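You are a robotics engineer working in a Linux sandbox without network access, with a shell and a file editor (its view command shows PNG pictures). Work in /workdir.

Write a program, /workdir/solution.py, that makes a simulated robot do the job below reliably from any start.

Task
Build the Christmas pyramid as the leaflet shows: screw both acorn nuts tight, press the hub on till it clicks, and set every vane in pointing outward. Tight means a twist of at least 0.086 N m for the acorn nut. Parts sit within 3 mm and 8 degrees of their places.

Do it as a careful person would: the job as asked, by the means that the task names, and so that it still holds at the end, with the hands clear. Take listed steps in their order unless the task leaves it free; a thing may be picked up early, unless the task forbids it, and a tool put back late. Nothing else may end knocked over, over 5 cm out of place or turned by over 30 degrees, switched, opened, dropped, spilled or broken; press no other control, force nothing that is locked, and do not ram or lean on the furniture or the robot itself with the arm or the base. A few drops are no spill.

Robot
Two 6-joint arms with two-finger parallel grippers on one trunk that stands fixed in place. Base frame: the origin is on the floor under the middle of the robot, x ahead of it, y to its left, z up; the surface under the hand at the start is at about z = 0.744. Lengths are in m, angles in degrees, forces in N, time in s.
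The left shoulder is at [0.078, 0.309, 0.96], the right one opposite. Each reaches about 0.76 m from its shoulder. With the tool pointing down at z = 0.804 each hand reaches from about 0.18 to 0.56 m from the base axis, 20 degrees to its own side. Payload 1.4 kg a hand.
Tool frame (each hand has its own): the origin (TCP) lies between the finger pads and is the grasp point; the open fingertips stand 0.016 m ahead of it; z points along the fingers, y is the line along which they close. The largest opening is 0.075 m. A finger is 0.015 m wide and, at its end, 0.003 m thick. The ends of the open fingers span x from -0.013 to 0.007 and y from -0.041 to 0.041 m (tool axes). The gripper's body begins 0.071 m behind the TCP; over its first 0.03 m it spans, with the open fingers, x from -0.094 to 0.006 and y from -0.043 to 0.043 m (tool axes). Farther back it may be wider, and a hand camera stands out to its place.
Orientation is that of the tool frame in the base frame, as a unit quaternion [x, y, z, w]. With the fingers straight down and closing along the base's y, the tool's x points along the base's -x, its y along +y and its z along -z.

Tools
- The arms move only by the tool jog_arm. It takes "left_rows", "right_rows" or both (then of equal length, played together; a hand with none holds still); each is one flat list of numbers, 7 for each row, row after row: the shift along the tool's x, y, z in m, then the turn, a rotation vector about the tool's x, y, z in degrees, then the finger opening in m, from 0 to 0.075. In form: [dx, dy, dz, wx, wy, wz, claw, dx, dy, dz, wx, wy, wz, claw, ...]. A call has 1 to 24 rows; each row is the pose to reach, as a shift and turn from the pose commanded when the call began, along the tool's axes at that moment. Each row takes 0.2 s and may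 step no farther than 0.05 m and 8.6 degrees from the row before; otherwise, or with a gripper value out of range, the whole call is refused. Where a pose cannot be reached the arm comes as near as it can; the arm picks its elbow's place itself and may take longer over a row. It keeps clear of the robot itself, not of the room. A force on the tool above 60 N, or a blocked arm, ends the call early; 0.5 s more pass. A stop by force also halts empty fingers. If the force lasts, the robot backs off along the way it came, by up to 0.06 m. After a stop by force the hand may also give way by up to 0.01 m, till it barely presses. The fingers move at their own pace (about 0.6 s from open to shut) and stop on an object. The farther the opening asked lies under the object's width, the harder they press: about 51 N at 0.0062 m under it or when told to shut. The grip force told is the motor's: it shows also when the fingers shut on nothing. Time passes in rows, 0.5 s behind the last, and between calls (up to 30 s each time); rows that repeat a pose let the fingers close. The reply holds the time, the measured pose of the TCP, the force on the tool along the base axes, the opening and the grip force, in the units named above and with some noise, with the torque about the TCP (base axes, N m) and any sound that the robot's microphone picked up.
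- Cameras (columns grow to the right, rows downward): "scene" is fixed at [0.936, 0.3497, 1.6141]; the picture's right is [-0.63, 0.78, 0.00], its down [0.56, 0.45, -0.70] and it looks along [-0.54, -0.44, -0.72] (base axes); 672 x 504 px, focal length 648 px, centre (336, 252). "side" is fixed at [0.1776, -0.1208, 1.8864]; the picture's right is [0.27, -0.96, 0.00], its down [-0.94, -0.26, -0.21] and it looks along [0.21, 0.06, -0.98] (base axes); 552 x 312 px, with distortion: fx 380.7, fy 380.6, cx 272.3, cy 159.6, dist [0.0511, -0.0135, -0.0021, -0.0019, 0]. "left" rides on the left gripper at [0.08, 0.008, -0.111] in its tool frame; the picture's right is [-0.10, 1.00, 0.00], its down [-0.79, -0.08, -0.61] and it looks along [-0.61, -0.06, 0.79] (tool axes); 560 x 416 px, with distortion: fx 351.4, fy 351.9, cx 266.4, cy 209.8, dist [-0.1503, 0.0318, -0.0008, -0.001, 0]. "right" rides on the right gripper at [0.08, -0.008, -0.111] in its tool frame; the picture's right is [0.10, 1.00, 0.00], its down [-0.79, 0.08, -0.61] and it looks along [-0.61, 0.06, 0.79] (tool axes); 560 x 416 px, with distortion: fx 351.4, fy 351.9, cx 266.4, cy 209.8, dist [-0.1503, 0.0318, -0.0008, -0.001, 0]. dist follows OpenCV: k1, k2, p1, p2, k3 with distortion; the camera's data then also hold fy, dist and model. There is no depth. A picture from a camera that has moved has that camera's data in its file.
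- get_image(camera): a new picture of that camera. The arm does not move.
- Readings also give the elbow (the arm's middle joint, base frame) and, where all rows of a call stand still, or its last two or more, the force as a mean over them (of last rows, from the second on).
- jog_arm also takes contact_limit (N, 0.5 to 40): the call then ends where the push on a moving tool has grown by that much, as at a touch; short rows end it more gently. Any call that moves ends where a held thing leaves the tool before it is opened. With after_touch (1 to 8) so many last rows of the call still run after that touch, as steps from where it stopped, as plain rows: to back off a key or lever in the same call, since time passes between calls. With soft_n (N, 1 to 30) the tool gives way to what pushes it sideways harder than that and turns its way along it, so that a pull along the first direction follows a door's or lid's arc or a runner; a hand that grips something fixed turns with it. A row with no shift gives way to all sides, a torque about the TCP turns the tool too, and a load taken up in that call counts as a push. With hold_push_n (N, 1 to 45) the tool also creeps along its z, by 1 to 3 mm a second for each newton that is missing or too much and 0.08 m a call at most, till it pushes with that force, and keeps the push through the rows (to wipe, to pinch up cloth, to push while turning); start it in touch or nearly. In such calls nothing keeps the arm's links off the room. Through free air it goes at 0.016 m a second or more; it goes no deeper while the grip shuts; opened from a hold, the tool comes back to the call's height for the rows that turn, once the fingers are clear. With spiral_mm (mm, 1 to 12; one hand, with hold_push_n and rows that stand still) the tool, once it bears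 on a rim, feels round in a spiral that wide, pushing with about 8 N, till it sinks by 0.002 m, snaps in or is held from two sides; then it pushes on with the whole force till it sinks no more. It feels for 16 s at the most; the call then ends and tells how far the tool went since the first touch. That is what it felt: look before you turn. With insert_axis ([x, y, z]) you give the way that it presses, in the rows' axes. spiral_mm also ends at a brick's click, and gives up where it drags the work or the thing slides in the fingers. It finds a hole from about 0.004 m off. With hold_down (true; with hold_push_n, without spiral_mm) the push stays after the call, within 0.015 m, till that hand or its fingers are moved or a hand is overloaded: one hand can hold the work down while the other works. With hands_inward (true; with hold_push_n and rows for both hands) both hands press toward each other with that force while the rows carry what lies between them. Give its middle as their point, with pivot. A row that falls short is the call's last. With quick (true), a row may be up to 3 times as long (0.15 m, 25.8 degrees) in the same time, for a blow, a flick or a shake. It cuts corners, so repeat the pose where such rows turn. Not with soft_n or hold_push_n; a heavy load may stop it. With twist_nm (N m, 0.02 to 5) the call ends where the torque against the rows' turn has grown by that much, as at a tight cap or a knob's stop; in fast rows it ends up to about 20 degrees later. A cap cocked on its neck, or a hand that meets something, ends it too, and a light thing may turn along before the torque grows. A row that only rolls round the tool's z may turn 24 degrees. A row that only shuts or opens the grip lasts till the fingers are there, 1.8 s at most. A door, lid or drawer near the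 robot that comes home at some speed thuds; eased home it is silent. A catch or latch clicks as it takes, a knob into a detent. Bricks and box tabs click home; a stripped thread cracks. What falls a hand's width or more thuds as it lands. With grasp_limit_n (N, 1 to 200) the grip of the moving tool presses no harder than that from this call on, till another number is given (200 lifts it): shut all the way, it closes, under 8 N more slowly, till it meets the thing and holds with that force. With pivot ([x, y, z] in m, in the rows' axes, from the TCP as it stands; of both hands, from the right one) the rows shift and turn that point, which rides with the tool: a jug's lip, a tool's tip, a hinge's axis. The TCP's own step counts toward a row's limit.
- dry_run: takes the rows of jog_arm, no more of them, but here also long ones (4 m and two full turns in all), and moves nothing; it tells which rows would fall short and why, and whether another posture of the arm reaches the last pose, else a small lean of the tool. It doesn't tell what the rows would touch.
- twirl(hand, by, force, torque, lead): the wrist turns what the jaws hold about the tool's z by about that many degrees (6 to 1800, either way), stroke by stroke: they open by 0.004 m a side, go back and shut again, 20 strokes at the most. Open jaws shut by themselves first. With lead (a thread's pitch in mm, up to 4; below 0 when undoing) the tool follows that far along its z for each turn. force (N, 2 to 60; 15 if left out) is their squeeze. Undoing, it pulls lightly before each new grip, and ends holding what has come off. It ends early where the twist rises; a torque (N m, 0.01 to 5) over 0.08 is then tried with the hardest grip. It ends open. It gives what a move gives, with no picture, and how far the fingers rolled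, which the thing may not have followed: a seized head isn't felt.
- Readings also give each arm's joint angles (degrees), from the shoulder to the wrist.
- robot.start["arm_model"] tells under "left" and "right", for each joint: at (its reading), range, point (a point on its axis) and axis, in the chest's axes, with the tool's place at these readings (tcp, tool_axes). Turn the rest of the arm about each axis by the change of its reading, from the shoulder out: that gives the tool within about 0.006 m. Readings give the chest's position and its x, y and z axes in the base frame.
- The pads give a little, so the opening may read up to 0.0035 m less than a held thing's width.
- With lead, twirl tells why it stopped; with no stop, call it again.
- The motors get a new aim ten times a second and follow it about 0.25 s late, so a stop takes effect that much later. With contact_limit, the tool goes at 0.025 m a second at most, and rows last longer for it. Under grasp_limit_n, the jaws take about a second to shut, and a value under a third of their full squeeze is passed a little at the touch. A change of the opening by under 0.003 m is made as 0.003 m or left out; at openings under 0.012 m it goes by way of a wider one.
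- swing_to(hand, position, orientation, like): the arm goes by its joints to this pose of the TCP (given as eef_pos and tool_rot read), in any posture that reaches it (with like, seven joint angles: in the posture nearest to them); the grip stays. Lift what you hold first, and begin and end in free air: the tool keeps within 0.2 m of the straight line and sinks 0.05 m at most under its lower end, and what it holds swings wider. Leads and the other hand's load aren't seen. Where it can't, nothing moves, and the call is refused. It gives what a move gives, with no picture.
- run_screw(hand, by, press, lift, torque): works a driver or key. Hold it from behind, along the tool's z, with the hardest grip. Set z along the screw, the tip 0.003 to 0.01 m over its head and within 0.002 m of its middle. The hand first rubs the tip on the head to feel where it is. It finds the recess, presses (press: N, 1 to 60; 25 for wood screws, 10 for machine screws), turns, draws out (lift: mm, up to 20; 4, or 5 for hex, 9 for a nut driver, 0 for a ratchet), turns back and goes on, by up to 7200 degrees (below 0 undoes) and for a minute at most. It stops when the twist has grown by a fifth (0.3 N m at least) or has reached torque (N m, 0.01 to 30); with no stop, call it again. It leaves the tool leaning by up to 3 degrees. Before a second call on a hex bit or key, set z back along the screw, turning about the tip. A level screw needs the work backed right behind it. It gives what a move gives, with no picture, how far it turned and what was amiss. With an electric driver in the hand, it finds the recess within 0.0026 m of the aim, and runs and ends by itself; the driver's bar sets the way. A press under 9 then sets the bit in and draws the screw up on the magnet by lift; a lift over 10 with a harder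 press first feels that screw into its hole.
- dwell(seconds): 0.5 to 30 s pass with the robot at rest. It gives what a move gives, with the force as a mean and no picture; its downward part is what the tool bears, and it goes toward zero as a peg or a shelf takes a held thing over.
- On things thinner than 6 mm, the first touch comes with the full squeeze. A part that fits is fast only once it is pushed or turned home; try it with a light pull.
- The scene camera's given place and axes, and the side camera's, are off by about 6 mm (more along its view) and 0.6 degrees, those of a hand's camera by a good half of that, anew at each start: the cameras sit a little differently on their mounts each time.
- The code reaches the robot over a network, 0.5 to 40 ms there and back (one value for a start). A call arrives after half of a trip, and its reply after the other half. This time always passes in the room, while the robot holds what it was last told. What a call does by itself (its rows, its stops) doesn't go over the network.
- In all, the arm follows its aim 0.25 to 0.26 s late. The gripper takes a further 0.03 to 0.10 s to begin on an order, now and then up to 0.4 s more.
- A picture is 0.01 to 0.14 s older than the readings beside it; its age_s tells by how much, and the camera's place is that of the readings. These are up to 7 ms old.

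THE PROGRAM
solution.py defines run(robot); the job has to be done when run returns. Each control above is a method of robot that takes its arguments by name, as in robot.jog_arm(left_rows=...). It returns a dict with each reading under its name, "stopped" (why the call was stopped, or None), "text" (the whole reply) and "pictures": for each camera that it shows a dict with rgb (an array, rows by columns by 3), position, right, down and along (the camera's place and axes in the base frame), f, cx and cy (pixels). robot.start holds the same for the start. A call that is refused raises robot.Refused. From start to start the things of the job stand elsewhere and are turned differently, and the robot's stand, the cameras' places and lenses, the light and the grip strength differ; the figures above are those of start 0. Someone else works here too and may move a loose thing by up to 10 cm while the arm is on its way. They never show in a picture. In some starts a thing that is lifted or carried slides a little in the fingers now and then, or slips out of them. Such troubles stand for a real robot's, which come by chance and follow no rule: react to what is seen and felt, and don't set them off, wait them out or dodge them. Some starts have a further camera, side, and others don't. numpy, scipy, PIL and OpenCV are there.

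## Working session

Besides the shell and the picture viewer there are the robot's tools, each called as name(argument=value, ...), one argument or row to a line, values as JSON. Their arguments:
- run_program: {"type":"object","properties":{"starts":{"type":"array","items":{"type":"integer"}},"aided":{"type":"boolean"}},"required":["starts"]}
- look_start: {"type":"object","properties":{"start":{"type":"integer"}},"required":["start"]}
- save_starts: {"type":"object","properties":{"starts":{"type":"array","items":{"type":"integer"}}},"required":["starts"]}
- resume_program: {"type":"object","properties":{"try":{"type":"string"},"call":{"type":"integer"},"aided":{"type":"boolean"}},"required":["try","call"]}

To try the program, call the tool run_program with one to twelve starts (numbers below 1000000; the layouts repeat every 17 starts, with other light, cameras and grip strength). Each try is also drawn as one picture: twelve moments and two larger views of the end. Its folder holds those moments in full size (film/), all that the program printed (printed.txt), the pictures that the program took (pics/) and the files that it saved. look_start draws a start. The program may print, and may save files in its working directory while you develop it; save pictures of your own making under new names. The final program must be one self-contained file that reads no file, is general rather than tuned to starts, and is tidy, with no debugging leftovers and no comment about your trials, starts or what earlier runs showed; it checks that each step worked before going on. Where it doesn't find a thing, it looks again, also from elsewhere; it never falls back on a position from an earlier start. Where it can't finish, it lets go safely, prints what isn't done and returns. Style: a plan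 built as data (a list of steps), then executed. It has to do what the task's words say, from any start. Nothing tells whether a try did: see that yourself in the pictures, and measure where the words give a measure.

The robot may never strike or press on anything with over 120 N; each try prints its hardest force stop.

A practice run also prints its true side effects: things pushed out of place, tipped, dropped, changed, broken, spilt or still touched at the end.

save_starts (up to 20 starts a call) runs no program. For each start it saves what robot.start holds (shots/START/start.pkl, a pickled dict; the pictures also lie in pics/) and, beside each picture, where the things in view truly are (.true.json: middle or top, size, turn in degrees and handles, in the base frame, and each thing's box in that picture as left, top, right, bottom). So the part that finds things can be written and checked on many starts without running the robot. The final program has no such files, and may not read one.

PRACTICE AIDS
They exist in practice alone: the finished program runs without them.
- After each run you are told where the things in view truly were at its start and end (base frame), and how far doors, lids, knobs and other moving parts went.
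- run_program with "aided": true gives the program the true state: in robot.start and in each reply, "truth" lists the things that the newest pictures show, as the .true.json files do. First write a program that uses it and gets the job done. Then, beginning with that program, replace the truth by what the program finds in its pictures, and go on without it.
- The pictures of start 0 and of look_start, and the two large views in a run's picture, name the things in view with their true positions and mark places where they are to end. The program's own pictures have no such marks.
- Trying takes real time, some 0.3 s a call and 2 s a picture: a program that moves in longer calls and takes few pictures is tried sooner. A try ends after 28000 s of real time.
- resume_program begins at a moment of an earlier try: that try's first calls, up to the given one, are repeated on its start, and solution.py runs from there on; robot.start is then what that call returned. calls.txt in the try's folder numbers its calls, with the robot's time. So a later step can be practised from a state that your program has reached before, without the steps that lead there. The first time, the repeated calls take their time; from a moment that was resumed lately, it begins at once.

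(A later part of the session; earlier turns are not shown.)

```bash
cd /workdir && cat src/40_vision.py src/50_parts.py src/55_kinds.py
```

```text
# ---------------------------------------------------------------------------
# Seeing: shapes are laid over the edges in a picture.
# ---------------------------------------------------------------------------

class Node:
    """A pose with its covariance, fixed to a parent or to the room."""

    def __init__(self, local, cov=None, parent=None, shape=None, name=""):
        self.local, self.parent, self.shape, self.name = local, parent, shape, name
        self.cov = np.zeros((6, 6)) if cov is None else cov
        self.margin = -0.3 * MM

    @property
    def pose(self):
        return self.local if self.parent is None else self.parent.pose @ self.local

    @property
    def position(self):
        return self.pose[:3, 3]

    @property
    def axis(self):
        return self.pose[:3, 2]

    @property
    def middle(self):
        return apply(self.pose, self.shape.centre)

    def rides_on(self, other):
        return self is other or (self.parent is not None and self.parent.rides_on(other))

    def fix_to(self, parent):
        self.local = self.pose if parent is None else inverse(parent.pose) @ self.pose
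        self.parent = parent


class View:
    """One picture and the node of the camera that took it."""

    BINS = 12

    def __init__(self, picture, camera, blockers=()):
        self.camera, self.blockers = camera, list(blockers)
        self.rgb = np.asarray(picture["rgb"], np.float32)
        self.size = np.array(self.rgb.shape[1::-1])
        self.focal = np.array([picture["f"], picture.get("fy", picture["f"])], float)
        self.centre = np.array([picture["cx"], picture["cy"]], float) - 0.5
        self.lens = np.asarray(picture.get("dist", np.zeros(5)), float)
        red, green, blue = np.moveaxis(self.rgb, -1, 0)
        channels = np.dstack([(red + 2 * green + blue) / 4, red - green, (red + green) / 2 - blue])
        self.channels = cv2.GaussianBlur(channels, (0, 0), 0.6)
        self.smooth = cv2.GaussianBlur(self.rgb, (0, 0), 1.2)
        self._find_edges(cv2.GaussianBlur(channels, (0, 0), 1.0))

    def _find_edges(self, channels):
        gx, gy = (cv2.Sobel(channels, cv2.CV_32F, *order, scale=1 / 8) for order in ((1, 0), (0, 1)))
        xx, xy, yy = (np.sum(a * b, axis=2) for a, b in ((gx, gx), (gx, gy), (gy, gy)))
        strength = np.sqrt((xx + yy + np.hypot(xx - yy, 2 * xy)) / 2)
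        angle = np.arctan2(2 * xy, xx - yy) / 2
        self.noise = max(float(np.percentile(strength, 35)), 0.5)
        v, u = np.indices(strength.shape, np.float32)
        ahead, behind = (cv2.remap(strength, u + s * np.cos(angle), v + s * np.sin(angle), cv2.INTER_LINEAR)
                         for s in (1, -1))
        ridge = (strength >= ahead) & (strength > behind) & (strength > 1.0 + 2.2 * self.noise)
        offset = ((ahead - behind)[ridge] / (2 * (2 * strength - ahead - behind)[ridge] + 1e-6))
        self.edge_angle = angle[ridge]
        self.edge_cell = np.argwhere(ridge)
        self.edge_pixel = self.edge_cell[:, ::-1] + offset[:, None] * np.c_[np.cos(angle[ridge]), np.sin(angle[ridge])]
        self.edge_weight = strength[ridge] / (strength[ridge] + 2.5)
        self._nearest = None

    @property
    def nearest(self):
        """For each direction and pixel, the number of the nearest edge point that runs that way."""
        if self._nearest is None:
            self._nearest = np.zeros((self.BINS,) + self.rgb.shape[:2], np.int32)
            for k in range(self.BINS):
                chosen = np.flatnonzero(np.abs(wrapped(self.edge_angle - k * np.pi / self.BINS, np.pi)) < 19 * DEG)
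                if len(chosen):
                    empty = np.ones(self.rgb.shape[:2], np.uint8)
                    empty[tuple(self.edge_cell[chosen].T)] = 0
                    labels = cv2.distanceTransformWithLabels(empty, cv2.DIST_L2, 5, labelType=cv2.DIST_LABEL_PIXEL)[1]
                    self._nearest[k] = chosen[np.clip(labels - 1, 0, len(chosen) - 1)]
        return self._nearest

    def pixels(self, points):
        """Where points appear, and whether that is inside the picture."""
        seen = apply(inverse(self.camera.pose), points)
        flat = np.clip(seen[..., :2] / np.maximum(seen[..., 2:], 1e-3), -2, 2)
        x, y = flat[..., 0], flat[..., 1]
        k1, k2, p1, p2, k3 = self.lens
        r2 = x * x + y * y
        gain = 1 + r2 * (k1 + r2 * (k2 + r2 * k3))
        bent = np.stack([x * gain + 2 * p1 * x * y + p2 * (r2 + 2 * x * x),
                         y * gain + 2 * p2 * x * y + p1 * (r2 + 2 * y * y)], axis=-1)
        pixels = bent * self.focal + self.centre
        inside = (seen[..., 2] > 0.03) & (r2 < 1.8) & np.all((pixels > 3) & (pixels < self.size - 4), axis=-1)
        return pixels, inside

    def rays(self, pixels):
        matrix = np.array([[self.focal[0], 0, self.centre[0]], [0, self.focal[1], self.centre[1]], [0, 0, 1]])
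        flat = cv2.undistortPoints(np.asarray(pixels, float).reshape(-1, 1, 2), matrix, self.lens)[:, 0]
        return unit(np.c_[flat, np.ones(len(flat))]) @ self.camera.pose[:3, :3].T

    def visible(self, points, blockers):
        result = self.pixels(points)[1]
        for node in blockers:
            if result.any():
                back = inverse(node.pose)
                result[result] = ~node.shape.blocks(apply(back, self.camera.position),
                                                    apply(back, points[result]), node.margin)
        return result

    def colours(self, pixels):
        u, v = np.clip(np.round(pixels).astype(int), 0, self.size - 1).T
        return self.smooth[v.T, u.T]

    def crossings(self, pixels, normals, reach=5):
        """Offsets along the normals, and weights, of the clearest edges near each pixel."""
        steps = np.arange(-reach - 1, reach + 1.1, 0.5)
        along = np.c_[-normals[:, 1], normals[:, 0]]
        profile = 0
        for side in (-1.5, -0.5, 0.5, 1.5):
            grid = ((pixels + side * along)[:, None] + normals[:, None] * steps[:, None]).astype(np.float32)
            profile = profile + cv2.remap(self.channels, grid, None, cv2.INTER_CUBIC, borderMode=cv2.BORDER_REPLICATE) / 4
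        slope = norm(profile[:, 2:] - profile[:, :-2])
        before, here, after = slope[:, :-2], slope[:, 1:-1], slope[:, 2:]
        around = cv2.dilate(slope, np.ones((1, 13), np.uint8))[:, 1:-1]
        peak = (here >= before) & (here > after) & (here > 0.22 * around)
        excess = np.maximum(here - 2.2 * self.noise, 0) * peak
        weights = excess / (excess + 2.0)
        offsets = steps[2:-2] + np.clip(0.25 * (after - before) / (2 * here - before - after + 1e-6), -0.3, 0.3)
        best = np.argsort(-weights, axis=1)[:, :3]
        return np.take_along_axis(offsets, best, 1), np.take_along_axis(weights, best, 1)


class Outline:
    """The edge points of one thing that one view should show."""

    def __init__(self, view, thing, blockers, spacing=3.0):
        self.view, self.thing = view, thing
        eye = apply(inverse(thing.pose), view.camera.position)
        spacing *= max(1.0, (thing.shape.radius / 0.09) ** 0.6)
        points, tangents = thing.shape.edges(eye, spacing * norm(eye - thing.shape.centre) / view.focal[0])
        keep = view.visible(apply(thing.pose, points), [thing])
        self.whole = len(points) - np.sum(view.pixels(apply(thing.pose, points))[1] & ~keep)
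        keep[keep] = view.visible(apply(thing.pose, points[keep]), [b for b in blockers + view.blockers if b is not thing])
        self.points, self.tangents = points[keep], tangents[keep]

    def projected(self, free=()):
        """Pixels, edge normals, and how the pixels move with a twist of each free node."""
        view, where = self.view, self.thing.pose
        points = apply(where, self.points)
        probes = view.pixels(points + np.vstack([np.zeros(3), np.eye(3) * 1e-5])[:, None])[0]
        gradient = np.moveaxis(probes[1:] - probes[0], 0, 2) / 1e-5
        along = unit(np.einsum("nij,nj->ni", gradient, self.tangents @ where[:3, :3].T))
        motion = np.zeros((len(points), 2, 6 * len(free)))
        for k, node in enumerate(free):
            sign = int(self.thing.rides_on(node)) - int(view.camera.rides_on(node))
            if sign:
                axes = sign * (np.eye(3) if node.parent is None else node.parent.pose[:3, :3])
                motion[:, :, 6 * k:6 * k + 3] = gradient @ axes
                motion[:, :, 6 * k + 3:6 * k + 6] = np.cross((points - node.position)[:, None], gradient) @ axes
        return probes[0], np.c_[-along[:, 1], along[:, 0]], motion

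    def support(self, tolerance=1.0):
        """For each point, how well an edge in the picture bears it out (0 to 1)."""
        if not len(self.points):
            return np.zeros(0)
        pixels, normals, _ = self.projected()
        offsets, weights = self.view.crossings(pixels, normals, reach=3)
        return np.max(weights * np.exp(-0.5 * (offsets / tolerance) ** 2), axis=1)


class Fit:
    """Moves free nodes, as far as their covariances allow, till the things' outlines lie on edges."""

    EDGE_SIGMA = 1.3

    def __init__(self, views, things, free, blockers):
        self.views, self.things, self.free, self.blockers = views, things, free, blockers
        self.priors = [node.local for node in free]
        self.roots = np.zeros((6 * len(free),) * 2)
        for k, node in enumerate(free):
            values, vectors = np.linalg.eigh(node.cov)
            self.roots[6 * k:6 * k + 6, 6 * k:6 * k + 6] = vectors * np.sqrt(np.maximum(values, 0))
        self.state = np.zeros(6 * len(free))
        self.information = np.eye(len(self.state))
        self.count, self.quality, self.outlines = 0, 0.0, []

    def place(self, state):
        self.state = state
        for node, prior, twist in zip(self.free, self.priors, (self.roots @ state).reshape(-1, 6)):
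            node.local = nudged(prior, twist)

    def undo(self):
        self.place(0 * self.state)

    def trace(self):
        outlines = (Outline(view, thing, self.blockers) for view in self.views for thing in self.things)
        self.outlines = [outline for outline in outlines if len(outline.points) > 2]
        return bool(self.outlines)

    def search(self, tries=60, width=6.0):
        """Coarse stage: pulls many starts onto the nearest edges and keeps the best."""
        if not self.trace():
            return self
        rng = np.random.default_rng(0)
        states = self.state + rng.normal(size=(tries, len(self.state))) * np.linspace(0, 1.7, tries)[:, None] ** 0.5
        stride = 1 + sum(len(outline.points) for outline in self.outlines) // 400
        groups = []
        for outline in self.outlines:
            pixels, normals, motion = (a[::stride] for a in outline.projected(self.free))
            bins = np.round(heading(normals) / np.pi * View.BINS).astype(int) % View.BINS
            groups.append((outline.view, pixels, normals, motion @ self.roots, bins))
        slopes = np.vstack([np.einsum("ni,nik->nk", group[2], group[3]) for group in groups])
        for sigma in np.r_[np.geomspace(width, 1.2, 8), 1.2]:
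            gaps, weights = [], []
            for view, pixels, normals, motion, bins in groups:
                moved = pixels + np.moveaxis(motion @ (states - self.state).T, 2, 0)
                cell = np.clip(np.round(moved).astype(int), 0, view.size - 1)
                edge = view.nearest[bins, cell[..., 1], cell[..., 0]]
                offset = view.edge_pixel[edge] - moved
                gaps.append(np.sum(offset * normals, axis=2))
                miss = (0.7 * gaps[-1] ** 2 + 0.3 * np.sum(offset ** 2, axis=2)) / sigma ** 2
                weights.append(view.edge_weight[edge] / (1 + miss / 3) ** 2)
            gaps, weights = np.hstack(gaps), np.hstack(weights)
            scores = weights.sum(axis=1) * stride - 0.6 * np.sum(states ** 2, axis=1)
            weights = weights * stride / (sigma * self.EDGE_SIGMA) ** 2
            matrices = (slopes.T * weights[:, None]) @ slopes + np.eye(len(self.state))
            states = states + np.linalg.solve(matrices, ((weights * gaps) @ slopes - states)[..., None])[..., 0]
        self.place(states[np.argmax(scores)])
        return self

    def refine(self, widths=(1.5, 0.9)):
        """Fine stage: weighted least squares on edges found across the outlines."""
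        self.count, self.quality = 0, 0.0
        for width in widths:
            if not self.trace():
                return self
            slopes, offsets, strengths = [], [], []
            for outline in self.outlines:
                pixels, normals, motion = outline.projected(self.free)
                found = outline.view.crossings(pixels, normals)
                slopes.append(np.einsum("ni,nik->nk", normals, motion) @ self.roots)
                offsets.append(found[0])
                strengths.append(found[1])
            slopes, offsets, strengths = np.vstack(slopes), np.vstack(offsets), np.vstack(strengths)
            state = self.state
            for sigma in np.geomspace(width, 0.7, 6):
                gaps = offsets - (slopes @ (state - self.state))[:, None]
                likely = strengths * np.exp(-0.5 * (gaps / sigma) ** 2)
                shares = likely / (likely.sum(axis=1, keepdims=True) + 0.25) / self.EDGE_SIGMA ** 2
                self.information = (slopes.T * shares.sum(axis=1)) @ slopes + np.eye(len(state))
                state = state + np.linalg.solve(self.information, np.sum(shares * gaps, axis=1) @ slopes - state)
            self.place(state)
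            self.count = len(gaps)
            self.quality = float(np.mean(np.max(strengths * np.exp(-0.5 * gaps ** 2), axis=1)))
        return self

    def covariance(self, node):
        k = 6 * self.free.index(node)
        return (self.roots @ np.linalg.solve(self.information, self.roots.T))[k:k + 6, k:k + 6]

    def support(self, thing, view=None):
        """Mean support and number of the visible edge points of one thing."""
        values = [o.support() for o in self.outlines if o.thing is thing and view in (None, o.view)]
        values = np.concatenate(values + [np.zeros(0)])
        return (float(values.mean()) if len(values) else 0.0), len(values)


def camera_pose(picture):
    axes = np.array([picture["right"], picture["down"], picture["along"]], float).T
    return pose(Rotation.from_matrix(axes).as_matrix(), picture["position"])


# ---------------------------------------------------------------------------
# The kit, in millimetres. Each part's origin is the middle of its lowest face
# as it stands in the pyramid. The kit's own origin is under the base's pin,
# with x toward the leaflet.
# ---------------------------------------------------------------------------

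BOARD_X, BOARD_Y, BOARD_THICKNESS = (-179.6, 138.4), (-399.1, 399.1), 12
BASE_RADIUS, BASE_TOP, WASHER_TOP, PIN_TOP = 108.9, 18, 21, 41
CUPS = [(x * 65.4, y * 51.1) for x in (1, -1) for y in (-1, 1)]
CUP_DEPTH = 6
PILLAR_SPAN, TENON, SHOULDER, STUD_TOP = 74, 12, 124, 142
DISC_TOP, RECESS_SPAN, RECESS_DEPTH, SPINDLE_TOP = 9.2, 31, 6, 157
BEAM_TOP = 10
HUB_TOP, HUB_BORE, SOCKET_SPAN, PEG = 16, 11, 18, 12
RACK_PEGS = [(x, y, 10.1) for x in (-145, 5) for y in (-180, -260, -340)]
STAND_HOLES = [(89, 300, 2), (89, 360, 2)]
BATTENS = (-159, 0, 8)


def base_shape():
    pin = Turned([(8.8, BASE_TOP), (8.8, WASHER_TOP, 1), (2.3, WASHER_TOP), (2.3, PIN_TOP)])
    rims = [Rim((0, 0, 16.5), BASE_RADIUS)] + [Rim((x, y, 16.5), 19.5) for x, y in CUPS]
    rims += [Rim((0, side * PILLAR_SPAN, 16.5), 5.5, 0) for side in (-1, 1)]
    return Shape([pin], rims, [Turned([(112, 0), (112, 12), (BASE_RADIUS, 16.5)], paint="wood")])


def tray_shape():
    bars = [box((x + a, x + b), (-354.5, -165.5), (0, 21.4)) for x in (-145, 5) for a, b in ((-14.1, 14.5), (38.8, 46.6))]
    battens = [box((-176, -142), (y - 4, y + 4), (0, 7.5)) for y in (-40, 40)]
    return Shape([box(BOARD_X, BOARD_Y, (-BOARD_THICKNESS, 0)), box((73.8, 105.2), (284.3, 375.7), (0, 13.6))] + bars,
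                 hidden=battens)


def carousel_shape():
    disc = Turned([(46.1, 0), (46.1, DISC_TOP, 1)], paint="wood")
    column = Turned([(8, DISC_TOP), (6.45, 12.5), (6.45, 54), (7.3, 56.5), (4.5, 60), (2.4, 60), (2.4, SPINDLE_TOP)])
    return Shape([disc, column], [Rim((side * RECESS_SPAN, 0, DISC_TOP), 9.3) for side in (-1, 1)])


def spruce_shape():
    tiers = [(13.3, 9, 1), (7, 20.3), (11.35, 20.3, 1), (5.8, 31.5), (9, 31.5, 1), (0.3, 48.8)]
    return Shape([Turned([(8.95, 0), (8.95, 9)], paint="wood"), Turned(tiers, paint="green")])


def angel_shape():
    head = [(6.9 * np.cos(a * DEG), 41.3 + 6.9 * np.sin(a * DEG)) for a in (-60, -25, 10, 40, 70, 90)]
    return Shape([Turned([(8.95, 0), (8.95, 9.2)], paint="wood"), Turned([(12.6, 9.2, 1), (5.8, 34.4)], paint="white"),
                  Turned(head, paint="wood")])


def light_shape():
    return Shape([Turned([(18.9, 0), (18.9, 15.9, 1)], paint="white")])


def pillar_shape():
    turned = [(10.5, TENON), (10.5, 16), (7.8, 20), (9.8, 24, 1), (9.8, 27.5, 1), (7.8, 32), (8.9, 52), (8.1, 104.3),
              (9.9, 108.3, 1), (9.9, 112, 1), (7.8, 116), (10.5, 120), (10.5, SHOULDER, 1)]
    return Shape([box((-5, 5), (-5, 5), (0, TENON)), Turned(turned, paint="wood"),
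                  Turned([(2.7, SHOULDER), (2.7, STUD_TOP - 1), (1.7, STUD_TOP)])])


def beam_shape():
    ends = [(12.25 * np.sin(a), side * (PILLAR_SPAN + 12.25 * np.cos(a)), z)
            for a in np.linspace(-np.pi / 2, np.pi / 2, 7) for side in (-1, 1) for z in (0, BEAM_TOP)]
    holes = [Rim((0, y, BEAM_TOP), radius) for y, radius in ((-PILLAR_SPAN, 3.7), (0, 3.2), (PILLAR_SPAN, 3.7))]
    return Shape([Convex(ends, "wood")], holes)


def nut_shape():
    return Shape([Turned([(11.25, 0), (11.7, 10.3), (9.85, 14.2), (5.4, 18), (2.5, 19.6), (0, 20)], paint="red")])


def hub_shape():
    sockets = [Rim((SOCKET_SPAN * np.cos(a), SOCKET_SPAN * np.sin(a), 15.1), 3.3, a) for a in np.arange(6) * np.pi / 3]
    return Shape([Turned([(27, 0), (27, 15.1, 1)], paint="wood")], sockets)


def vane_shape():
    outline = [(34.5, 7.15), (84.05, 20.95), (94.05, 14), (97, 0.5)]
    blade = np.array([(x, side * y, z) for x, y in outline for side in (-1, 1) for z in (-0.7, 0.7)])
    return Shape([box((-3, 3), (-3, 3), (0, PEG)), box((-3.7, 47.8), (-3.45, 3.45), (PEG, 24.4), "wood"),
                  Convex(blade @ rot(27.3 * DEG * X).T + [0, 0, 20.5], "wood", crease=100)])


# A grip: where the pads lie on the part (mm), how wide the part is there and how wide the jaws open for it,
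# the turns about the part's axis that it allows, the way back to be clear of the part, and how it is liked.
Grip = namedtuple("Grip", "point width opening yaws back cost")
# A kind of part: its shape, how many turns about its axis look alike (0: all), its weight and the
# squeeze that holds it (N), how deep it goes into or over its seat (mm), and its grips.
Kind = namedtuple("Kind", "shape folds weight squeeze depth grips")

ANY_YAW, HALF_TURNS = tuple(range(0, 360, 15)), (0, 180)
KINDS = {
    "carousel": Kind(carousel_shape(), 2, 0.5, 30, PIN_TOP - WASHER_TOP,
                     [Grip((0, 0, 44), 13, 36, ANY_YAW, 50, 0), Grip((0, 0, 135), 4.8, 30, ANY_YAW, 45, 1)]),
    "spruce": Kind(spruce_shape(), 0, 0.06, 25, RECESS_DEPTH, [Grip((0, 0, 21), 23.5, 42, ANY_YAW, 48, 0)]),
    "angel": Kind(angel_shape(), 0, 0.06, 25, RECESS_DEPTH, [Grip((0, 0, 17), 24.5, 42, ANY_YAW, 52, 0)]),
    "tea light": Kind(light_shape(), 0, 0.14, 12, CUP_DEPTH,
                      [Grip((0, 0, z), 37.8, 56, ANY_YAW, 30, z / 4) for z in (13.5, 15.5)]),
    "pillar": Kind(pillar_shape(), 4, 0.25, 30, TENON, [Grip((0, 0, 112), 20.5, 42, ANY_YAW, 50, 0)]),
    "beam": Kind(beam_shape(), 2, 0.25, 30, WASHER_TOP + SPINDLE_TOP - (BASE_TOP - TENON + SHOULDER),
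                 [Grip((0, y, 6), 24.5, 44, (90, 270), 60, abs(y) / 20) for y in (0, -18, 18)]),
    "nut": Kind(nut_shape(), 0, 0.05, 20, 3, [Grip((0, 0, 10), 23.4, 42, ANY_YAW, 32, 0)]),
    "hub": Kind(hub_shape(), 6, 0.2, 40, HUB_BORE, [Grip((0, 0, 10), 54, 72, ANY_YAW, 30, 0)]),
    "vane": Kind(vane_shape(), 1, 0.04, 25, PEG, [Grip((18, 0, 20), 6.9, 22, HALF_TURNS, 35, 0)]),
}


class Part(Node):
    """A piece of the kit. Once it is built in, it rides on the piece that holds it."""

    def __init__(self, name, where, cov):
        self.kind, self.built, self.views = KINDS[name], False, []
        super().__init__(where, cov, shape=self.kind.shape, name=name)
        low, high = self.shape.corners.min(axis=0), self.shape.corners.max(axis=0)
        axes = [np.linspace(a, b, 2 * int((b - a) / (14 * MM)) + 3) for a, b in zip(low, high)]
        grid = np.stack(np.meshgrid(*axes), axis=-1).reshape(-1, 3)
        self.dots = grid[self.shape.distance(grid, 4 * MM) < 2.5 * MM]
```

```bash
cd /workdir && cat src/60_hand.py src/65_bench.py
```

```text
# ---------------------------------------------------------------------------
# A hand: its shape, where it truly is, and how to move it through friction.
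# ---------------------------------------------------------------------------

OPEN = 0.075
PAD = np.array([-1, 0, 9]) * MM
# Sections through a finger: z, x of its front and back edges, y of its inner and outer faces.
FINGER = np.array([(14, 6.6, -4.6, -0.7, 2.4), (-12.2, 7.2, -29.2, 0.25, 6.6), (-50, 7.5, -66, 2.45, 22)])


def finger_shape(side):
    sections = FINGER * [1, 1, 1, side, side]
    solids = [Convex([(x, y, s[0]) for s in sections[k:k + 2] for x in s[1:3] for y in s[3:]]) for k in (0, 1)]
    carriage = box((-94, 7.5), (side * 2, side * 23), (-68, -50))
    lines = [Line(sections[:, [1, 4, 0]]), Line(np.vstack([sections[0, [1, 3, 0]], sections[:2, [2, 3, 0]]]))]
    return Shape([], lines, solids + [carriage])


def finger_balls():
    """Balls (x, y, z, radius) that fill the finger on the side of positive y."""
    balls = []
    for z in (14, 10.5, 6, 1, -5, -11, -18, -26, -36, -48, -58):
        front, back, inner, outer = (np.interp(-z, -FINGER[:, 0], FINGER[:, k]) for k in range(1, 5))
        inner, back = max(inner, 0), back - 2 if z > -40 else -94
        radius = (outer - inner) / 2 + 0.6
        count = int(np.ceil((front - back - 2 * radius) / (1.2 * radius + 1.5))) + 1
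        balls += [(x, inner + radius, z, radius) for x in np.linspace(back + radius, front - radius, count)]
    return np.array(balls) * MM


FINGER_SHAPES = {side: finger_shape(side) for side in (-1, 1)}
FINGER_BALLS = finger_balls()
PALM_SHAPE = Shape([box((-94, 6), (-46, 46), (-86, -53)), Turned([(31, -200), (31, -86)], (-44, 0))])
BOOM_SHAPE = Shape([box((-20, 75), (-13, 13), (-132, -112)), box((72, 103), (-21, 21), (-136, -104))])
PALM_BALLS = np.array([(x, y, -69, 20) for x in (-80, -56, -32, -8) for y in (-32, -11, 11, 32)]
                      + [(-44, 0, z, 35) for z in (-105, -135)] + [(x, 0, -122, 16) for x in (-5, 12, 29, 46, 63)]
                      + [(87, 0, -120, 28)]) * MM
# Radii of the foot, the upper arm, the forearm and the wrist.
LINK_RADII = (50, 45, 40, 48)


class Hand:
    """One arm with its gripper and camera.

    The readings miss the truth by degrees, so a Kalman filter learns from every picture: the joints'
    offsets and sag, the place of the foot, the camera's seat, and a local rest that fades with travel.
    """

    OFFSET, SAG, FOOT, MOUNT, REST = (slice(k, k + 6) for k in range(0, 30, 6))
    PLAY = np.array([0.19, 0.04, 0.01, 0.03, 0.06, 0.04]) * DEG
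    LOADED_PLAY = np.array([0, 0, 0, 0.1, 0.08, 0.1]) * DEG
    LEVERS = np.array([0.45, 0.4, 0.35, 0.22, 0.2, 0.13])
    STIFFNESS = np.array([80, 80, 80, 10, 10, 10])
    REST_COV = spread(0.9, 0.2)
    UNSURE_PLAY = np.array([0.06, 0.03, 0.02, 0.05, 0.06, 0.12]) * DEG

    def __init__(self, robot, side):
        start = robot.start
        self.robot, self.side, self.arm = robot, side, Arm(start, side)
        self.state = np.zeros(30)
        self.state[self.SAG] = np.array([0, 1.3, 0.3, 5.5, 6.5, 0]) * DEG
        self.cov = block_diag(np.diag(np.array([0, 0.6, 0.5, 3, 1.5, 2.5]) * DEG) ** 2,
                              np.diag(np.array([0, 1, 1, 2.5, 4, 0]) * DEG) ** 2,
                              spread(15, (0.7, 0.8, 1.2)), spread(3.2, 0.35), self.REST_COV)
        self.joints, self.slack, self.heard = self.arm.read(start), np.zeros(6), ""
        self.drag = np.c_[np.zeros(6), [0.22, 0.25, 0.3, 0.28, 0.32, 0.28]] * DEG
        self.drag_cov = np.tile(np.diag([0.12, 0.15]) ** 2 * DEG ** 2, (6, 1, 1))
        self.command, self.adrift, self.seen_at = self.arm.forward(self.joints), True, self.joints
        self.mount = inverse(self.command) @ camera_pose(start["pictures"][side])
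        self.opening, self.held, self.finger_looks = OPEN, None, 0
        self.camera = Node(np.eye(4))
        self.tool = Node(np.eye(4), parent=self.camera)
        lengths = norm(np.diff(self.arm.skeleton(self.joints), axis=0)) / MM
        self.links = [Shape([Turned([(0.6 * r, -r), (r, -0.4 * r), (r, length + 0.4 * r), (0.6 * r, length + r)])])
                      for r, length in zip(LINK_RADII, lengths)]
        self.note(start)

    # What the hand knows of itself.

    def note(self, reply):
        joints = self.arm.read(reply)
        self.pass_through(joints)
        self.reply, self.width = reply, reply[self.side + "_gripper_width"]
        self.force, self.torque = (np.array(reply[self.side + key]) for key in ("_ft_force", "_wrist_torque"))
        self.update_nodes()

    def update_nodes(self):
        self.camera.local, self.tool.local = self.pose @ self.eye, inverse(self.eye)

    def pass_through(self, joints):
        self.slack = np.clip(self.slack - (joints - self.joints), -self.PLAY, self.PLAY)
        self.joints = joints

    def overhang(self, joints):
        """The lever of the hand's weight about each joint."""
        frames = self.arm.frames(joints)
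        weight = apply(frames[5] @ self.arm.tool, [-0.04, 0, -0.11])
        levers = [weight - apply(frame, point) for frame, point in zip(frames, self.arm.points)]
        axes = [frame[..., :3, :3] @ axis for frame, axis in zip(frames, self.arm.axes)]
        return np.stack([r[..., 0] * a[..., 1] - r[..., 1] * a[..., 0] for r, a in zip(levers, axes)], axis=-1)

    def true_joints(self, joints):
        overhang = self.overhang(joints)
        sag = self.state[self.SAG] * overhang + self.LOADED_PLAY * np.tanh(overhang / 0.003)
        return joints + self.slack + self.state[self.OFFSET] + sag

    @property
    def stand(self):
        return nudged(shift(self.arm.foot), self.state[self.FOOT]) @ shift(-self.arm.foot)

    def tool_at(self, joints):
        return nudged(self.stand @ self.arm.forward(self.true_joints(joints)), self.state[self.REST])

    @property
    def pose(self):
        return self.tool_at(self.joints)

    @property
    def eye(self):
        """The camera's pose in the tool frame."""
        return nudged(self.mount, self.state[self.MOUNT])

    def solve(self, tools, rounds=3):
        """Joint readings that truly put the tool at these poses, and the room left to the limits."""
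        joints, room = self.arm.solve(inverse(self.stand) @ tools)
        for _ in range(rounds):
            joints, room = self.arm.solve(self.arm.forward(joints) @ inverse(self.tool_at(joints)) @ tools)
        return joints, room

    def nodes(self, joints=None, width=None):
        """The hand as solids: two fingers, palm, camera boom, then the links."""
        joints, width = self.joints if joints is None else joints, self.width if width is None else width
        tool = self.tool_at(joints)
        nodes = [Node(tool @ shift(side * width / 2 * Y), shape=FINGER_SHAPES[side]) for side in (-1, 1)]
        nodes += [Node(tool, shape=PALM_SHAPE), Node(tool, shape=BOOM_SHAPE)]
        points = apply(self.stand, self.arm.skeleton(self.true_joints(joints)))
        nodes += [Node(pose(tilt_onto(Z, b - a), a), shape=link) for a, b, link in zip(points, points[1:], self.links)]
        for node in nodes:
            node.margin = 1.5 * MM
        return nodes

    def balls(self, joints, width):
        """Balls that fill palm, fingers and arm in a stack of postures: centres, radii and gaps to its own links."""
        finger = FINGER_BALLS + [0, width / 2, 0, 0]
        local = np.vstack([PALM_BALLS, finger, finger * [1, -1, 1, 1]])
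        points = apply(self.stand, self.arm.skeleton(self.true_joints(joints)))
        centres, radii = [apply(self.tool_at(joints), local[:, :3])], [local[:, 3]]
        for link, count in ((1, 8), (2, 8), (3, 3)):
            share = np.linspace(0, 1, count)[:, None]
            centres.append(points[:, link, None] * (1 - share) + points[:, link + 1, None] * share)
            radii.append(np.full(count, LINK_RADII[link] * MM))
        links = np.concatenate([points[:, :1] - 0.04 * Z, points[:, :1], centres[1], centres[2][:, :-2]], axis=1)
        own = norm(centres[0][:, :len(PALM_BALLS), None] - links[:, None]).min(axis=2) - PALM_BALLS[:, 3] - 0.045
        return np.concatenate(centres, axis=1), np.concatenate(radii), own

    def camera_slope(self):
        """How the camera's pose changes with the filter's state."""
        tool = self.pose
        eye = (tool @ self.eye)[:3, 3]
        carried = lever(eye - tool[:3, 3])
        by_joint = carried @ self.arm.jacobian(self.true_joints(self.joints))
        return np.hstack([by_joint, by_joint * self.overhang(self.joints), lever(eye - self.arm.foot),
                          block_diag(tool[:3, :3], tool[:3, :3]), carried])

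    def forget(self):
        """Lets what was learnt of the last posture fade with the way gone since."""
        way = self.joints - self.seen_at
        keep = np.ones(30)
        keep[self.REST] = np.exp(-norm(way) / 0.6 - 0.01)
        self.state, self.cov, self.seen_at = self.state * keep, self.cov * np.outer(keep, keep), self.joints
        play = self.arm.jacobian(self.joints) * self.UNSURE_PLAY * min(norm(way) / DEG, 1)
        self.cov[self.REST, self.REST] += (1 - keep[-1] ** 2) * self.REST_COV + play @ play.T
        self.update_nodes()

    def learn(self, slope, twist, cov):
        """Takes over what a fit made of slope @ state: its change and its new covariance."""
        before = slope @ self.cov @ slope.T
        gain = np.linalg.solve(before, slope @ self.cov).T
        self.state = self.state + gain @ twist
        self.cov = self.cov - gain @ (before - cov) @ gain.T
        self.cov = (self.cov + self.cov.T) / 2
        self.update_nodes()

    # Moving.

    def friction(self, joints):
        """How far each joint trails its command."""
        return self.drag[:, 1] + np.abs(self.overhang(joints)) * [0, 0.8, 0.2, 0.5, 0, 0] * DEG

    def learn_drag(self, lead, miss):
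        """A Kalman filter for each joint's standing error and friction, from where a free move ended."""
        slopes = np.c_[np.ones(6), lead]
        self.drag_cov += np.diag([0.025, 0.012]) ** 2 * DEG ** 2
        along = np.einsum("jab,jb->ja", self.drag_cov, slopes) * (np.abs(lead) > 0.9)[:, None]
        gains = along / (np.sum(along * slopes, axis=1) + (0.22 * DEG) ** 2)[:, None]
        self.drag += gains * np.clip(miss, -0.8 * DEG, 0.8 * DEG)[:, None]
        self.drag_cov -= gains[:, :, None] * along[:, None]

    def send(self, commands, **options):
        """Plays joint commands as rows. Tells whether they ran to their end."""
        tools = [self.command]
        for tool in self.arm.forward(np.array(commands)):
            step = difference(tool, tools[-1])
            count = int(max(norm(step[:3]) / 0.048, norm(step[3:]) / (8.4 * DEG))) + 1
            tools += list(nudged(tools[-1], np.linspace(0, step, count + 1)[1:]))
        self.heard = ""
        for first in range(1, len(tools), 24):
            steps = inverse(self.command) @ tools[first:first + 24]
            shifts, turns = np.round(steps[:, :3, 3], 4), np.round(rotvec(steps[:, :3, :3]) / DEG, 2)
            rows = np.c_[shifts, turns, np.full(len(steps), self.opening)]
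            reply = self.robot.jog_arm(**{self.side + "_rows": rows.ravel().tolist()}, **options)
            self.command = self.command @ pose(rot(turns[-1] * DEG), shifts[-1])
            self.heard += reply["text"]
            done = not reply["stopped"] and "out of reach" not in reply["text"]
            if not done:
                self.command, self.adrift = self.arm.forward(self.arm.read(reply)), True
                break
        self.note(reply)
        return done

    def anchor(self):
        """Rows count from the last command, which a stop leaves unknown. A swing on the spot sets it anew."""
        if self.adrift:
            tool = self.arm.forward(self.joints)
            position, turn = np.round(tool[:3, 3], 4), np.round(Rotation.from_matrix(tool[:3, :3]).as_quat(), 4)
            try:
                self.note(self.robot.swing_to(hand=self.side, position=position.tolist(), orientation=turn.tolist()))
            except self.robot.Refused:
                return
            self.command, self.adrift = pose(Rotation.from_quat(turn).as_matrix(), position), False

    def strain(self, joints, force, torque=(0, 0, 0)):
        """How far the joints' commands must lead for the pads to exert a force and a torque."""
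        torque = torque + np.cross(self.tool_at(joints)[:3, :3] @ PAD, force)
        return self.arm.jacobian(self.true_joints(joints)).T @ np.r_[force, torque] / self.STIFFNESS

    def resting(self, joints):
        """The command that just holds a posture."""
        return joints + self.drag[:, 0] + (0 if self.held is None else self.strain(joints, self.held.kind.weight * Z))

    def follow(self, path, free=False, **options):
        """Runs through postures, a row each, with every joint led by as much as it trails."""
        lead, commands = np.zeros(6), []
        for joints in path:
            lead = np.clip(lead + (joints - self.joints) / (0.1 * DEG), -1, 1)
            commands.append(self.resting(joints) + lead * self.friction(joints))
            self.pass_through(joints)
        done = self.send(commands, **options)
        self.lead = lead
        if done and free:
            miss = path[-1] - self.joints
            self.adrift |= np.abs(miss).max() > 2 * DEG
            if not self.adrift:
                self.learn_drag(lead, miss)
        return done

    def press(self, force, torque=(0, 0, 0), rows=3):
        """Leans on what the hand touches."""
        strain = self.strain(self.joints, force, torque)
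        return self.send([self.resting(self.joints) + strain * min((k + 1) / rows, 1) for k in range(rows + 2)])

    def line(self, start, goal, step):
        """Postures along the straight way between two tool poses, and the room they leave to the limits."""
        way = difference(goal, start)
        count = int(max(norm(way[:3]), norm(way[3:]) * 0.12) / step) + 1
        return self.solve(nudged(start, np.linspace(0, way, count + 1)[1:]))

    def glide(self, *goals, step=4 * MM, **options):
        """Moves along straight lines, as far as the arm reaches."""
        paths, rooms = zip(*(self.line(a, b, step) for a, b in zip((self.pose,) + goals, goals)))
        path = np.vstack(paths)[np.minimum.accumulate(np.concatenate(rooms)) > DEG]
        return len(path) > 0 and self.follow(path, **options)

    def jaws(self, opening, squeeze=None):
        self.opening = float(np.clip(opening, 0, OPEN))
        return self.send([self.resting(self.joints)] * (3 if squeeze is None else 7), **({"grasp_limit_n": squeeze} if squeeze else {}))


# ---------------------------------------------------------------------------
# The bench: what stands where, kept up to date from the hands' cameras.
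# ---------------------------------------------------------------------------

class Trouble(Exception):
    """A step did not work out."""


class Bench:
    def __init__(self, robot):
        self.robot, self.parts = robot, []
        self.hands = [Hand(robot, side) for side in HANDS]
        self.kit = Node(np.eye(4))
        self.tray = Node(np.eye(4), parent=self.kit, shape=tray_shape(), name="tray")
        self.base = Node(np.eye(4), parent=self.kit, shape=base_shape(), name="base")
        leaflet = Convex([(x, y, z) for y in (-230, 230) for x, z in ((215, -12), (330, 290), (400, -12))])
        self.leaflet = Node(np.eye(4), parent=self.kit, shape=Shape([leaflet]), name="leaflet")
        table = box((-235, 600), (-900, 700), (-100, -BOARD_THICKNESS))
        self.table = Node(np.eye(4), parent=self.kit, shape=Shape([table]), name="table")
        trunk = Shape([box((-130, 168), (-442, 442), (790, 862)), Turned([(45, 860), (35, 1700)], (-40, 0))])
        self.trunk = Node(np.eye(4), shape=trunk, name="trunk")

    @property
    def things(self):
        return [self.tray, self.base, self.leaflet, self.trunk] + self.parts

    def other(self, hand):
        return self.hands[hand is self.hands[0]]

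    def named(self, name, built):
        return [part for part in self.parts if part.name == name and part.built == built]

    def robot_nodes(self, looking=None):
        """What of the robot may stand in a camera's way."""
        return [node for hand in self.hands for node in hand.nodes() if hand is not looking or node.shape is not BOOM_SHAPE]

    def look(self, hand):
        """Takes a picture with a hand, and finds in it where the hand and the base are."""
        view = View(self.robot.get_image(camera=hand.side)["pictures"][hand.side], None)
        hand.forget()
        if hand.finger_looks < 3 and hand.held is None:
            self.find_fingers(hand, view)
        view.camera, view.blockers = hand.camera, self.robot_nodes(hand)
        slope, before = hand.camera_slope(), hand.camera.pose
        hand.camera.cov = slope @ hand.cov @ slope.T
        unsure = np.sqrt(np.trace(hand.camera.cov[3:, 3:])) * view.focal[0] > 8
        fits = []
        for slide in (0.4, 10):
            self.base.cov = spread((slide, slide, 0.03), (0, 0, slide / 2))
            fit = Fit([view], [self.tray, self.base], [hand.camera, self.base], self.things)
            if unsure or slide > 1:
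                fit.search(400, 16)
            fit.search(30, 4).refine()
            support, count = fit.support(self.base)
            fits.append((fit.quality - 0.08 * len(fits), fit, fit.state))
            fit.undo()
            if support > 0.55 or count < 60:
                break
        _, fit, state = max(fits, key=lambda entry: entry[0])
        view.quality = fit.quality
        if fit.quality > 0.4 and fit.count > 25:
            fit.place(state)
            hand.learn(slope, difference(hand.camera.pose, before), fit.covariance(hand.camera))
        view.camera, view.blockers = Node(hand.camera.pose), self.robot_nodes(hand)
        return view

    @staticmethod
    def find_fingers(hand, view):
        """The fingers in the picture tell how the camera sits on the hand."""
        view.camera = Node(hand.eye, hand.cov[hand.MOUNT, hand.MOUNT])
        fingers = [Node(shift(side * hand.width / 2 * Y), shape=FINGER_SHAPES[side]) for side in (-1, 1)]
        fit = Fit([view], fingers, [view.camera], fingers).search(60, 8).refine()
        if fit.quality > 0.55:
            hand.learn(np.eye(30)[hand.MOUNT], difference(view.camera.pose, hand.eye), fit.covariance(view.camera))
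            hand.finger_looks += 1

    def measure(self, part, views, cov, tries=40):
        """Fits a part that may have moved by cov (in its parent's axes)."""
        part.cov = cov
        return Fit(views, [part], [part], self.things).search(tries, 6).refine()
```

```bash
cd /workdir && cat src/70_plan.py src/85_handle.py
```

```text
# ---------------------------------------------------------------------------
# Planning: clear postures, and clear ways between them.
# ---------------------------------------------------------------------------

DOWN = np.diag([-1.0, 1, -1])
LEANS = np.arange(-140, 141, 7)
# A hold on a part: the grip, the tool's pose in the part's frame, and what it costs.
Hold = namedtuple("Hold", "hand grip tool lean cost")


def grip_tools(grip):
    """Tool poses in the part's frame, by yaw and lean."""
    turns = spin(np.radians(grip.yaws))[:, None] @ pose(rot(np.outer(-LEANS * DEG, Y)) @ DOWN)
    return shift(np.array(grip.point) * MM) @ turns @ shift(-PAD)


class Planner:
    MARGIN = 14 * MM

    def __init__(self, bench):
        self.bench = bench

    def gaps_to(self, nodes, centres, radii):
        """How far balls are from these nodes, up to the margin."""
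        points, radii = centres.reshape(-1, 3), np.broadcast_to(radii, centres.shape[:-1]).ravel()
        gaps = np.full(len(points), self.MARGIN)
        low, high = points - (radii + self.MARGIN)[:, None], points + (radii + self.MARGIN)[:, None]
        least, most = low.min(axis=0), high.max(axis=0)
        for node in nodes:
            corners = apply(node.pose, node.shape.corners)
            start, end = corners.min(axis=0), corners.max(axis=0)
            if np.any(start > most) or np.any(end < least):
                continue
            near = np.flatnonzero(low[:, 2] < end[2])
            near = near[np.all((low[near] < end) & (high[near] > start), axis=1)]
            for chosen in (near[radii[near] < 8 * MM], near[radii[near] >= 8 * MM]):
                if len(chosen):
                    local = apply(inverse(node.pose), points[chosen])
                    distance = node.shape.distance(local, self.MARGIN + radii[chosen].max())
                    gaps[chosen] = np.minimum(gaps[chosen], distance - radii[chosen])
        return gaps.reshape(centres.shape[:-1])

    def gaps(self, hand, joints, width, skip=(), load=None):
        """Centres of the hand's balls in a stack of postures, and their gaps."""
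        centres, radii, own = hand.balls(joints, width)
        if load is not None:
            centres = np.concatenate([centres, apply(hand.tool_at(joints) @ load.local, load.dots)], axis=1)
            radii = np.r_[radii, np.full(len(load.dots), 1.5 * MM)]
        things = [node for node in self.bench.things + [self.bench.table] if node is not hand.held and node not in skip]
        gaps, big = self.gaps_to(things, centres, radii), radii > 8 * MM
        gaps[:, ::5] = np.minimum(gaps[:, ::5], self.gaps_to(other := self.bench.other(hand).nodes(), centres[:, ::5], 0.03))
        gaps[:, big] = np.minimum(gaps[:, big], self.gaps_to(other, centres[:, big], radii[big] + 0.03))
        gaps[:, :own.shape[1]] = np.minimum(gaps[:, :own.shape[1]], own)
        return centres, gaps

    def costs(self, hand, tools, width, skip=(), least=0.0):
        """How awkward tool poses are: near the arm's limits or near things. Infinite where they are not to be had."""
        joints, room = hand.solve(tools)
        costs = np.full(len(tools), np.inf)
        reached = np.flatnonzero((room > 2.5 * DEG) & (joints[:, 2] < 160 * DEG))
        for chosen in np.array_split(reached, len(reached) // 150 + 1) if len(reached) else ():
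            gaps = self.gaps(hand, joints[chosen], width, skip)[1]
            tight, bulky = gaps.min(axis=1), gaps[:, :len(PALM_BALLS)].min(axis=1)
            cost = (2 * np.exp(-room[chosen] / (6 * DEG)) + np.exp((joints[chosen, 2] / DEG - 150) / 10)
                    + 1.5 * np.exp(-(tight - least) / (2 * MM)) + 2 * np.exp(-bulky / (5 * MM)))
            costs[chosen] = np.where(tight >= least, cost, np.inf)
        return costs

    def grip_costs(self, hand, part, grip, where, rise):
        """Costs by yaw and lean of gripping the part at a pose, coming in to it and lifting it by rise."""
        local = grip_tools(grip)
        tools = (where @ local).reshape(-1, 4, 4)
        costs = np.where(tools[:, 2, 2] < 0.1, 0.8 * angle_between(tools[:, :3, 2], -Z) ** 2, np.inf)
        for stage, width in ((tools, grip.opening), (shift(rise * Z) @ tools, grip.width),
                             (tools @ shift(-grip.back * MM * Z), grip.opening),
                             (tools @ shift(-grip.back * MM / 2 * Z), grip.opening), (tools, grip.width)):
            alive = np.flatnonzero(costs < np.inf)
            if len(alive):
                costs[alive] += self.costs(hand, stage[alive], width * MM, [part]) / 2
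        palm = apply(local.reshape(-1, 4, 4), PALM_BALLS[:, :3])
        gaps = part.shape.distance(palm.reshape(-1, 3), 0.05).reshape(palm.shape[:2]) - PALM_BALLS[:, 3]
        return np.where(gaps.min(axis=1) > 2 * MM, costs, np.inf).reshape(local.shape[:2])

    def stations(self, hand, joints):
        """Postures above the given one, some drawn in toward the arm's foot or pushed away from it."""
        tool = hand.tool_at(joints)
        inward = unit((hand.arm.foot - tool[:3, 3]) * [1, 1, 0])
        offsets = [up * Z + back * inward for up in (0.0, 0.025, 0.06, 0.11, 0.17, 0.25) for back in (-0.05, 0, 0.05, 0.13)]
        found, room = hand.solve(shift(np.array(offsets)) @ tool)
        return found[room > 3 * DEG]

    def route(self, hand, goal):
        """Corners of a short way in joint space that keeps the margin, save near its two ends."""
        ends = np.array([hand.joints, goal])
        end_centres, end_gaps = self.gaps(hand, ends, hand.width, load=hand.held)

        def spare(postures):
            centres, gaps = self.gaps(hand, postures, hand.width, load=hand.held)
            needs = [g.min() / 2 + g / 2 - 2 * MM + 0.12 * norm(centres - c) for c, g in zip(end_centres, end_gaps)]
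            return np.min(gaps - np.minimum(np.minimum(*needs), self.MARGIN - MM), axis=1)

        def snag(a, b):
            postures = np.linspace(a, b, int(norm((b - a) * hand.LEVERS) / 0.009) + 4)
            for sample in (postures[2::5], postures):
                spares = spare(sample)
                if spares.min() < 0:
                    return sample[np.argmin(spares)]
            return None

        nodes = np.vstack([self.stations(hand, joints) for joints in (ends[0], ends[1], ends.mean(axis=0))])
        nodes = np.vstack([ends, nodes[spare(nodes) >= 0]]) if len(nodes) else ends
        edges = (nodes - nodes[:, None]) * hand.LEVERS
        lengths, checked = norm(edges) + 0.03, set()
        for _ in range(300):
            distances, before = dijkstra(lengths, indices=0, return_predecessors=True)
            if distances[1] == np.inf:
                break
            way = [1]
            while way[0] != 0:
                way.insert(0, before[way[0]])
            for a, b in set(zip(way, way[1:])) - checked:
                found = snag(nodes[a], nodes[b])
                if found is not None:
                    offsets = (found - nodes[:, None]) * hand.LEVERS
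                    share = np.clip(np.sum(offsets * edges, axis=2) / (norm(edges) ** 2 + 1e-9), 0, 1)
                    lengths += 0.1 * np.exp(-(norm(offsets - share[..., None] * edges) / 0.04) ** 2)
                    lengths[a, b] = lengths[b, a] = np.inf
                    break
                checked.add((a, b))
            else:
                return nodes[way]
        raise Trouble(f"no clear way for the {hand.side} hand")

    def go(self, hand, tool):
        """Takes the hand through free air to a pose."""
        goal, room = hand.solve(tool)
        if room < DEG:
            raise Trouble(f"out of reach for the {hand.side} hand")
        hand.anchor()
        corners, path = self.route(hand, goal), []
        for a, b in zip(corners, corners[1:]):
            count = int(max(norm((b - a) * hand.LEVERS) / 0.024, norm(b - a) / (5 * DEG))) + 2
            path += [a + (b - a) * np.sin(np.pi / 2 * (k + 1) / count) ** 2 for k in range(count)]
        if not hand.follow(path + [goal], free=True):
            raise Trouble(f"the {hand.side} hand was stopped on its way: {hand.reply['stopped']}")

    def viewpoint(self, hand, target, distance, steep=60, swing=0):
        """A tool pose whose camera sees target, from about this steepness and this far round from the arm's side."""
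        bearing = heading(target - hand.arm.foot)
        options = np.array(list(itertools.product((1, 1.25, 1.6), range(25, 91, 10), range(-100, 101, 20))), float)
        pitch, yaw = options[:, 1] * DEG, bearing + options[:, 2] * DEG
        along = np.c_[np.cos(pitch) * np.cos(yaw), np.cos(pitch) * np.sin(yaw), -np.sin(pitch)]
        right = np.c_[-np.sin(yaw), np.cos(yaw), 0 * yaw]
        eyes = pose(np.stack([right, np.cross(along, right), along], axis=-1), target - along * distance * options[:, :1])
        tools = eyes @ pose(rot(-8 * DEG * X)) @ inverse(hand.eye)
        costs = self.costs(hand, tools, hand.width, least=self.MARGIN - MM)
        costs += 4 * (options[:, 0] - 1) + ((options[:, 1] - steep) / 20) ** 2 + ((options[:, 2] - swing) / 30) ** 2
        if costs.min() == np.inf:
            raise Trouble(f"the {hand.side} hand finds no place to look from")
        return tools[np.argmin(costs)]

    def park(self, hand):
        self.go(hand, pose(DOWN, hand.arm.foot * [1, 1.35, 1] + [0.21, 0, 0.08]))


# ---------------------------------------------------------------------------
# Taking parts up and setting them in.
# ---------------------------------------------------------------------------

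class Handler:
    HOVER = 12 * MM

    def __init__(self, bench, planner):
        self.bench, self.planner = bench, planner

    def holds(self, hand, part, start, seat, turns):
        """The holds with which a hand can take the part from one pose to a seat, best first."""
        rise, holds = part.kind.depth * MM + self.HOVER, []
        for grip in part.kind.grips:
            costs = self.planner.grip_costs(hand, part, grip, start, 28 * MM) + grip.cost
            if costs.min() == np.inf:
                continue
            if grip.yaws == ANY_YAW:
                table = self.planner.grip_costs(hand, part, grip, seat, rise)
                tables = [np.roll(table, k, axis=0) for k in range(0, len(table), len(table) // turns if turns else 1)]
            else:
                tables = [self.planner.grip_costs(hand, part, grip, seat @ spin(2 * np.pi * k / turns), rise)
                          for k in range(turns)]
            costs, tools = costs + np.min(tables, axis=0), grip_tools(grip)
            holds += [Hold(hand, grip, tools[i, j], LEANS[j], costs[i, j]) for i, j in np.argwhere(costs < np.inf)]
        return sorted(holds, key=lambda hold: hold.cost)

    def pick(self, part, hold):
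        hand, grip, bench = hold.hand, hold.grip, self.bench
        back = shift(-grip.back * MM * Z)
        hand.jaws(grip.opening * MM)
        self.planner.go(hand, part.pose @ hold.tool @ back)
        view = bench.look(hand)
        fit = bench.measure(part, [view], spread((3, 3, 0.3), (0.3, 0.3, 3 * bool(part.kind.folds))))
        tool = part.pose @ hold.tool
        hand.glide(tool @ back, tool @ shift(-6 * MM * Z), free=True)
        hand.glide(tool, step=2 * MM)
        hand.jaws(0, part.kind.squeeze)
        if abs(hand.width / MM - grip.width + 1) > 3.5:
            raise Trouble(f"the {part.name} is not between the fingers")
        part.fix_to(hand.tool)
        hand.held = part
        across = hold.tool[:3, 1]
        centre = apply(part.local, np.array(grip.point) * MM)
        part.local = pose(tilt_onto(part.local[:3, :3] @ across, Y), centre * [1, 0, 1]) @ shift(-centre) @ part.local
        hand.glide(shift(28 * MM * Z) @ hand.pose)

    def tool_for(self, hand, seat, turns):
        """The tool pose that brings the held part to the seat with the least turn."""
        yaw = heading((inverse(seat) @ hand.held.pose)[:3, 0])
        return seat @ spin(yaw - wrapped(yaw, 2 * np.pi / turns) if turns else yaw) @ inverse(hand.held.local)

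    def carry(self, hand, grip, seat, turns):
        part, count = hand.held, turns or 72
        tools = seat @ spin(2 * np.pi * np.arange(count) / count) @ inverse(part.local)
        above = shift((part.kind.depth * MM + self.HOVER) * Z) @ tools
        costs = sum(self.planner.costs(hand, stage, grip.opening * MM, least=-2 * MM)
                    for stage in (tools, above, tools @ shift(-grip.back * MM * Z)))
        if costs.min() == np.inf:
            raise Trouble(f"the {part.name} cannot be set in as it is held")
        self.planner.go(hand, above[np.argmin(costs)])

    def poise(self, hand, tool, point):
        """Comes down to a pose, again and again, till this point of the tool is well in line."""
        for attempt in range(7):
            hand.glide(shift(4 * MM * Z) @ tool, tool, step=2 * MM, free=True)
            miss = apply(hand.pose, point) - apply(tool, point)
            if norm(miss[:2]) < (0.5 + 0.1 * attempt) * MM:
                break

    def release(self, hand, grip, host):
        part, hand.held = hand.held, None
        part.fix_to(host)
        hand.jaws(grip.opening * MM)
        hand.glide(hand.pose @ shift(-grip.back * MM * Z), step=6 * MM)
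```

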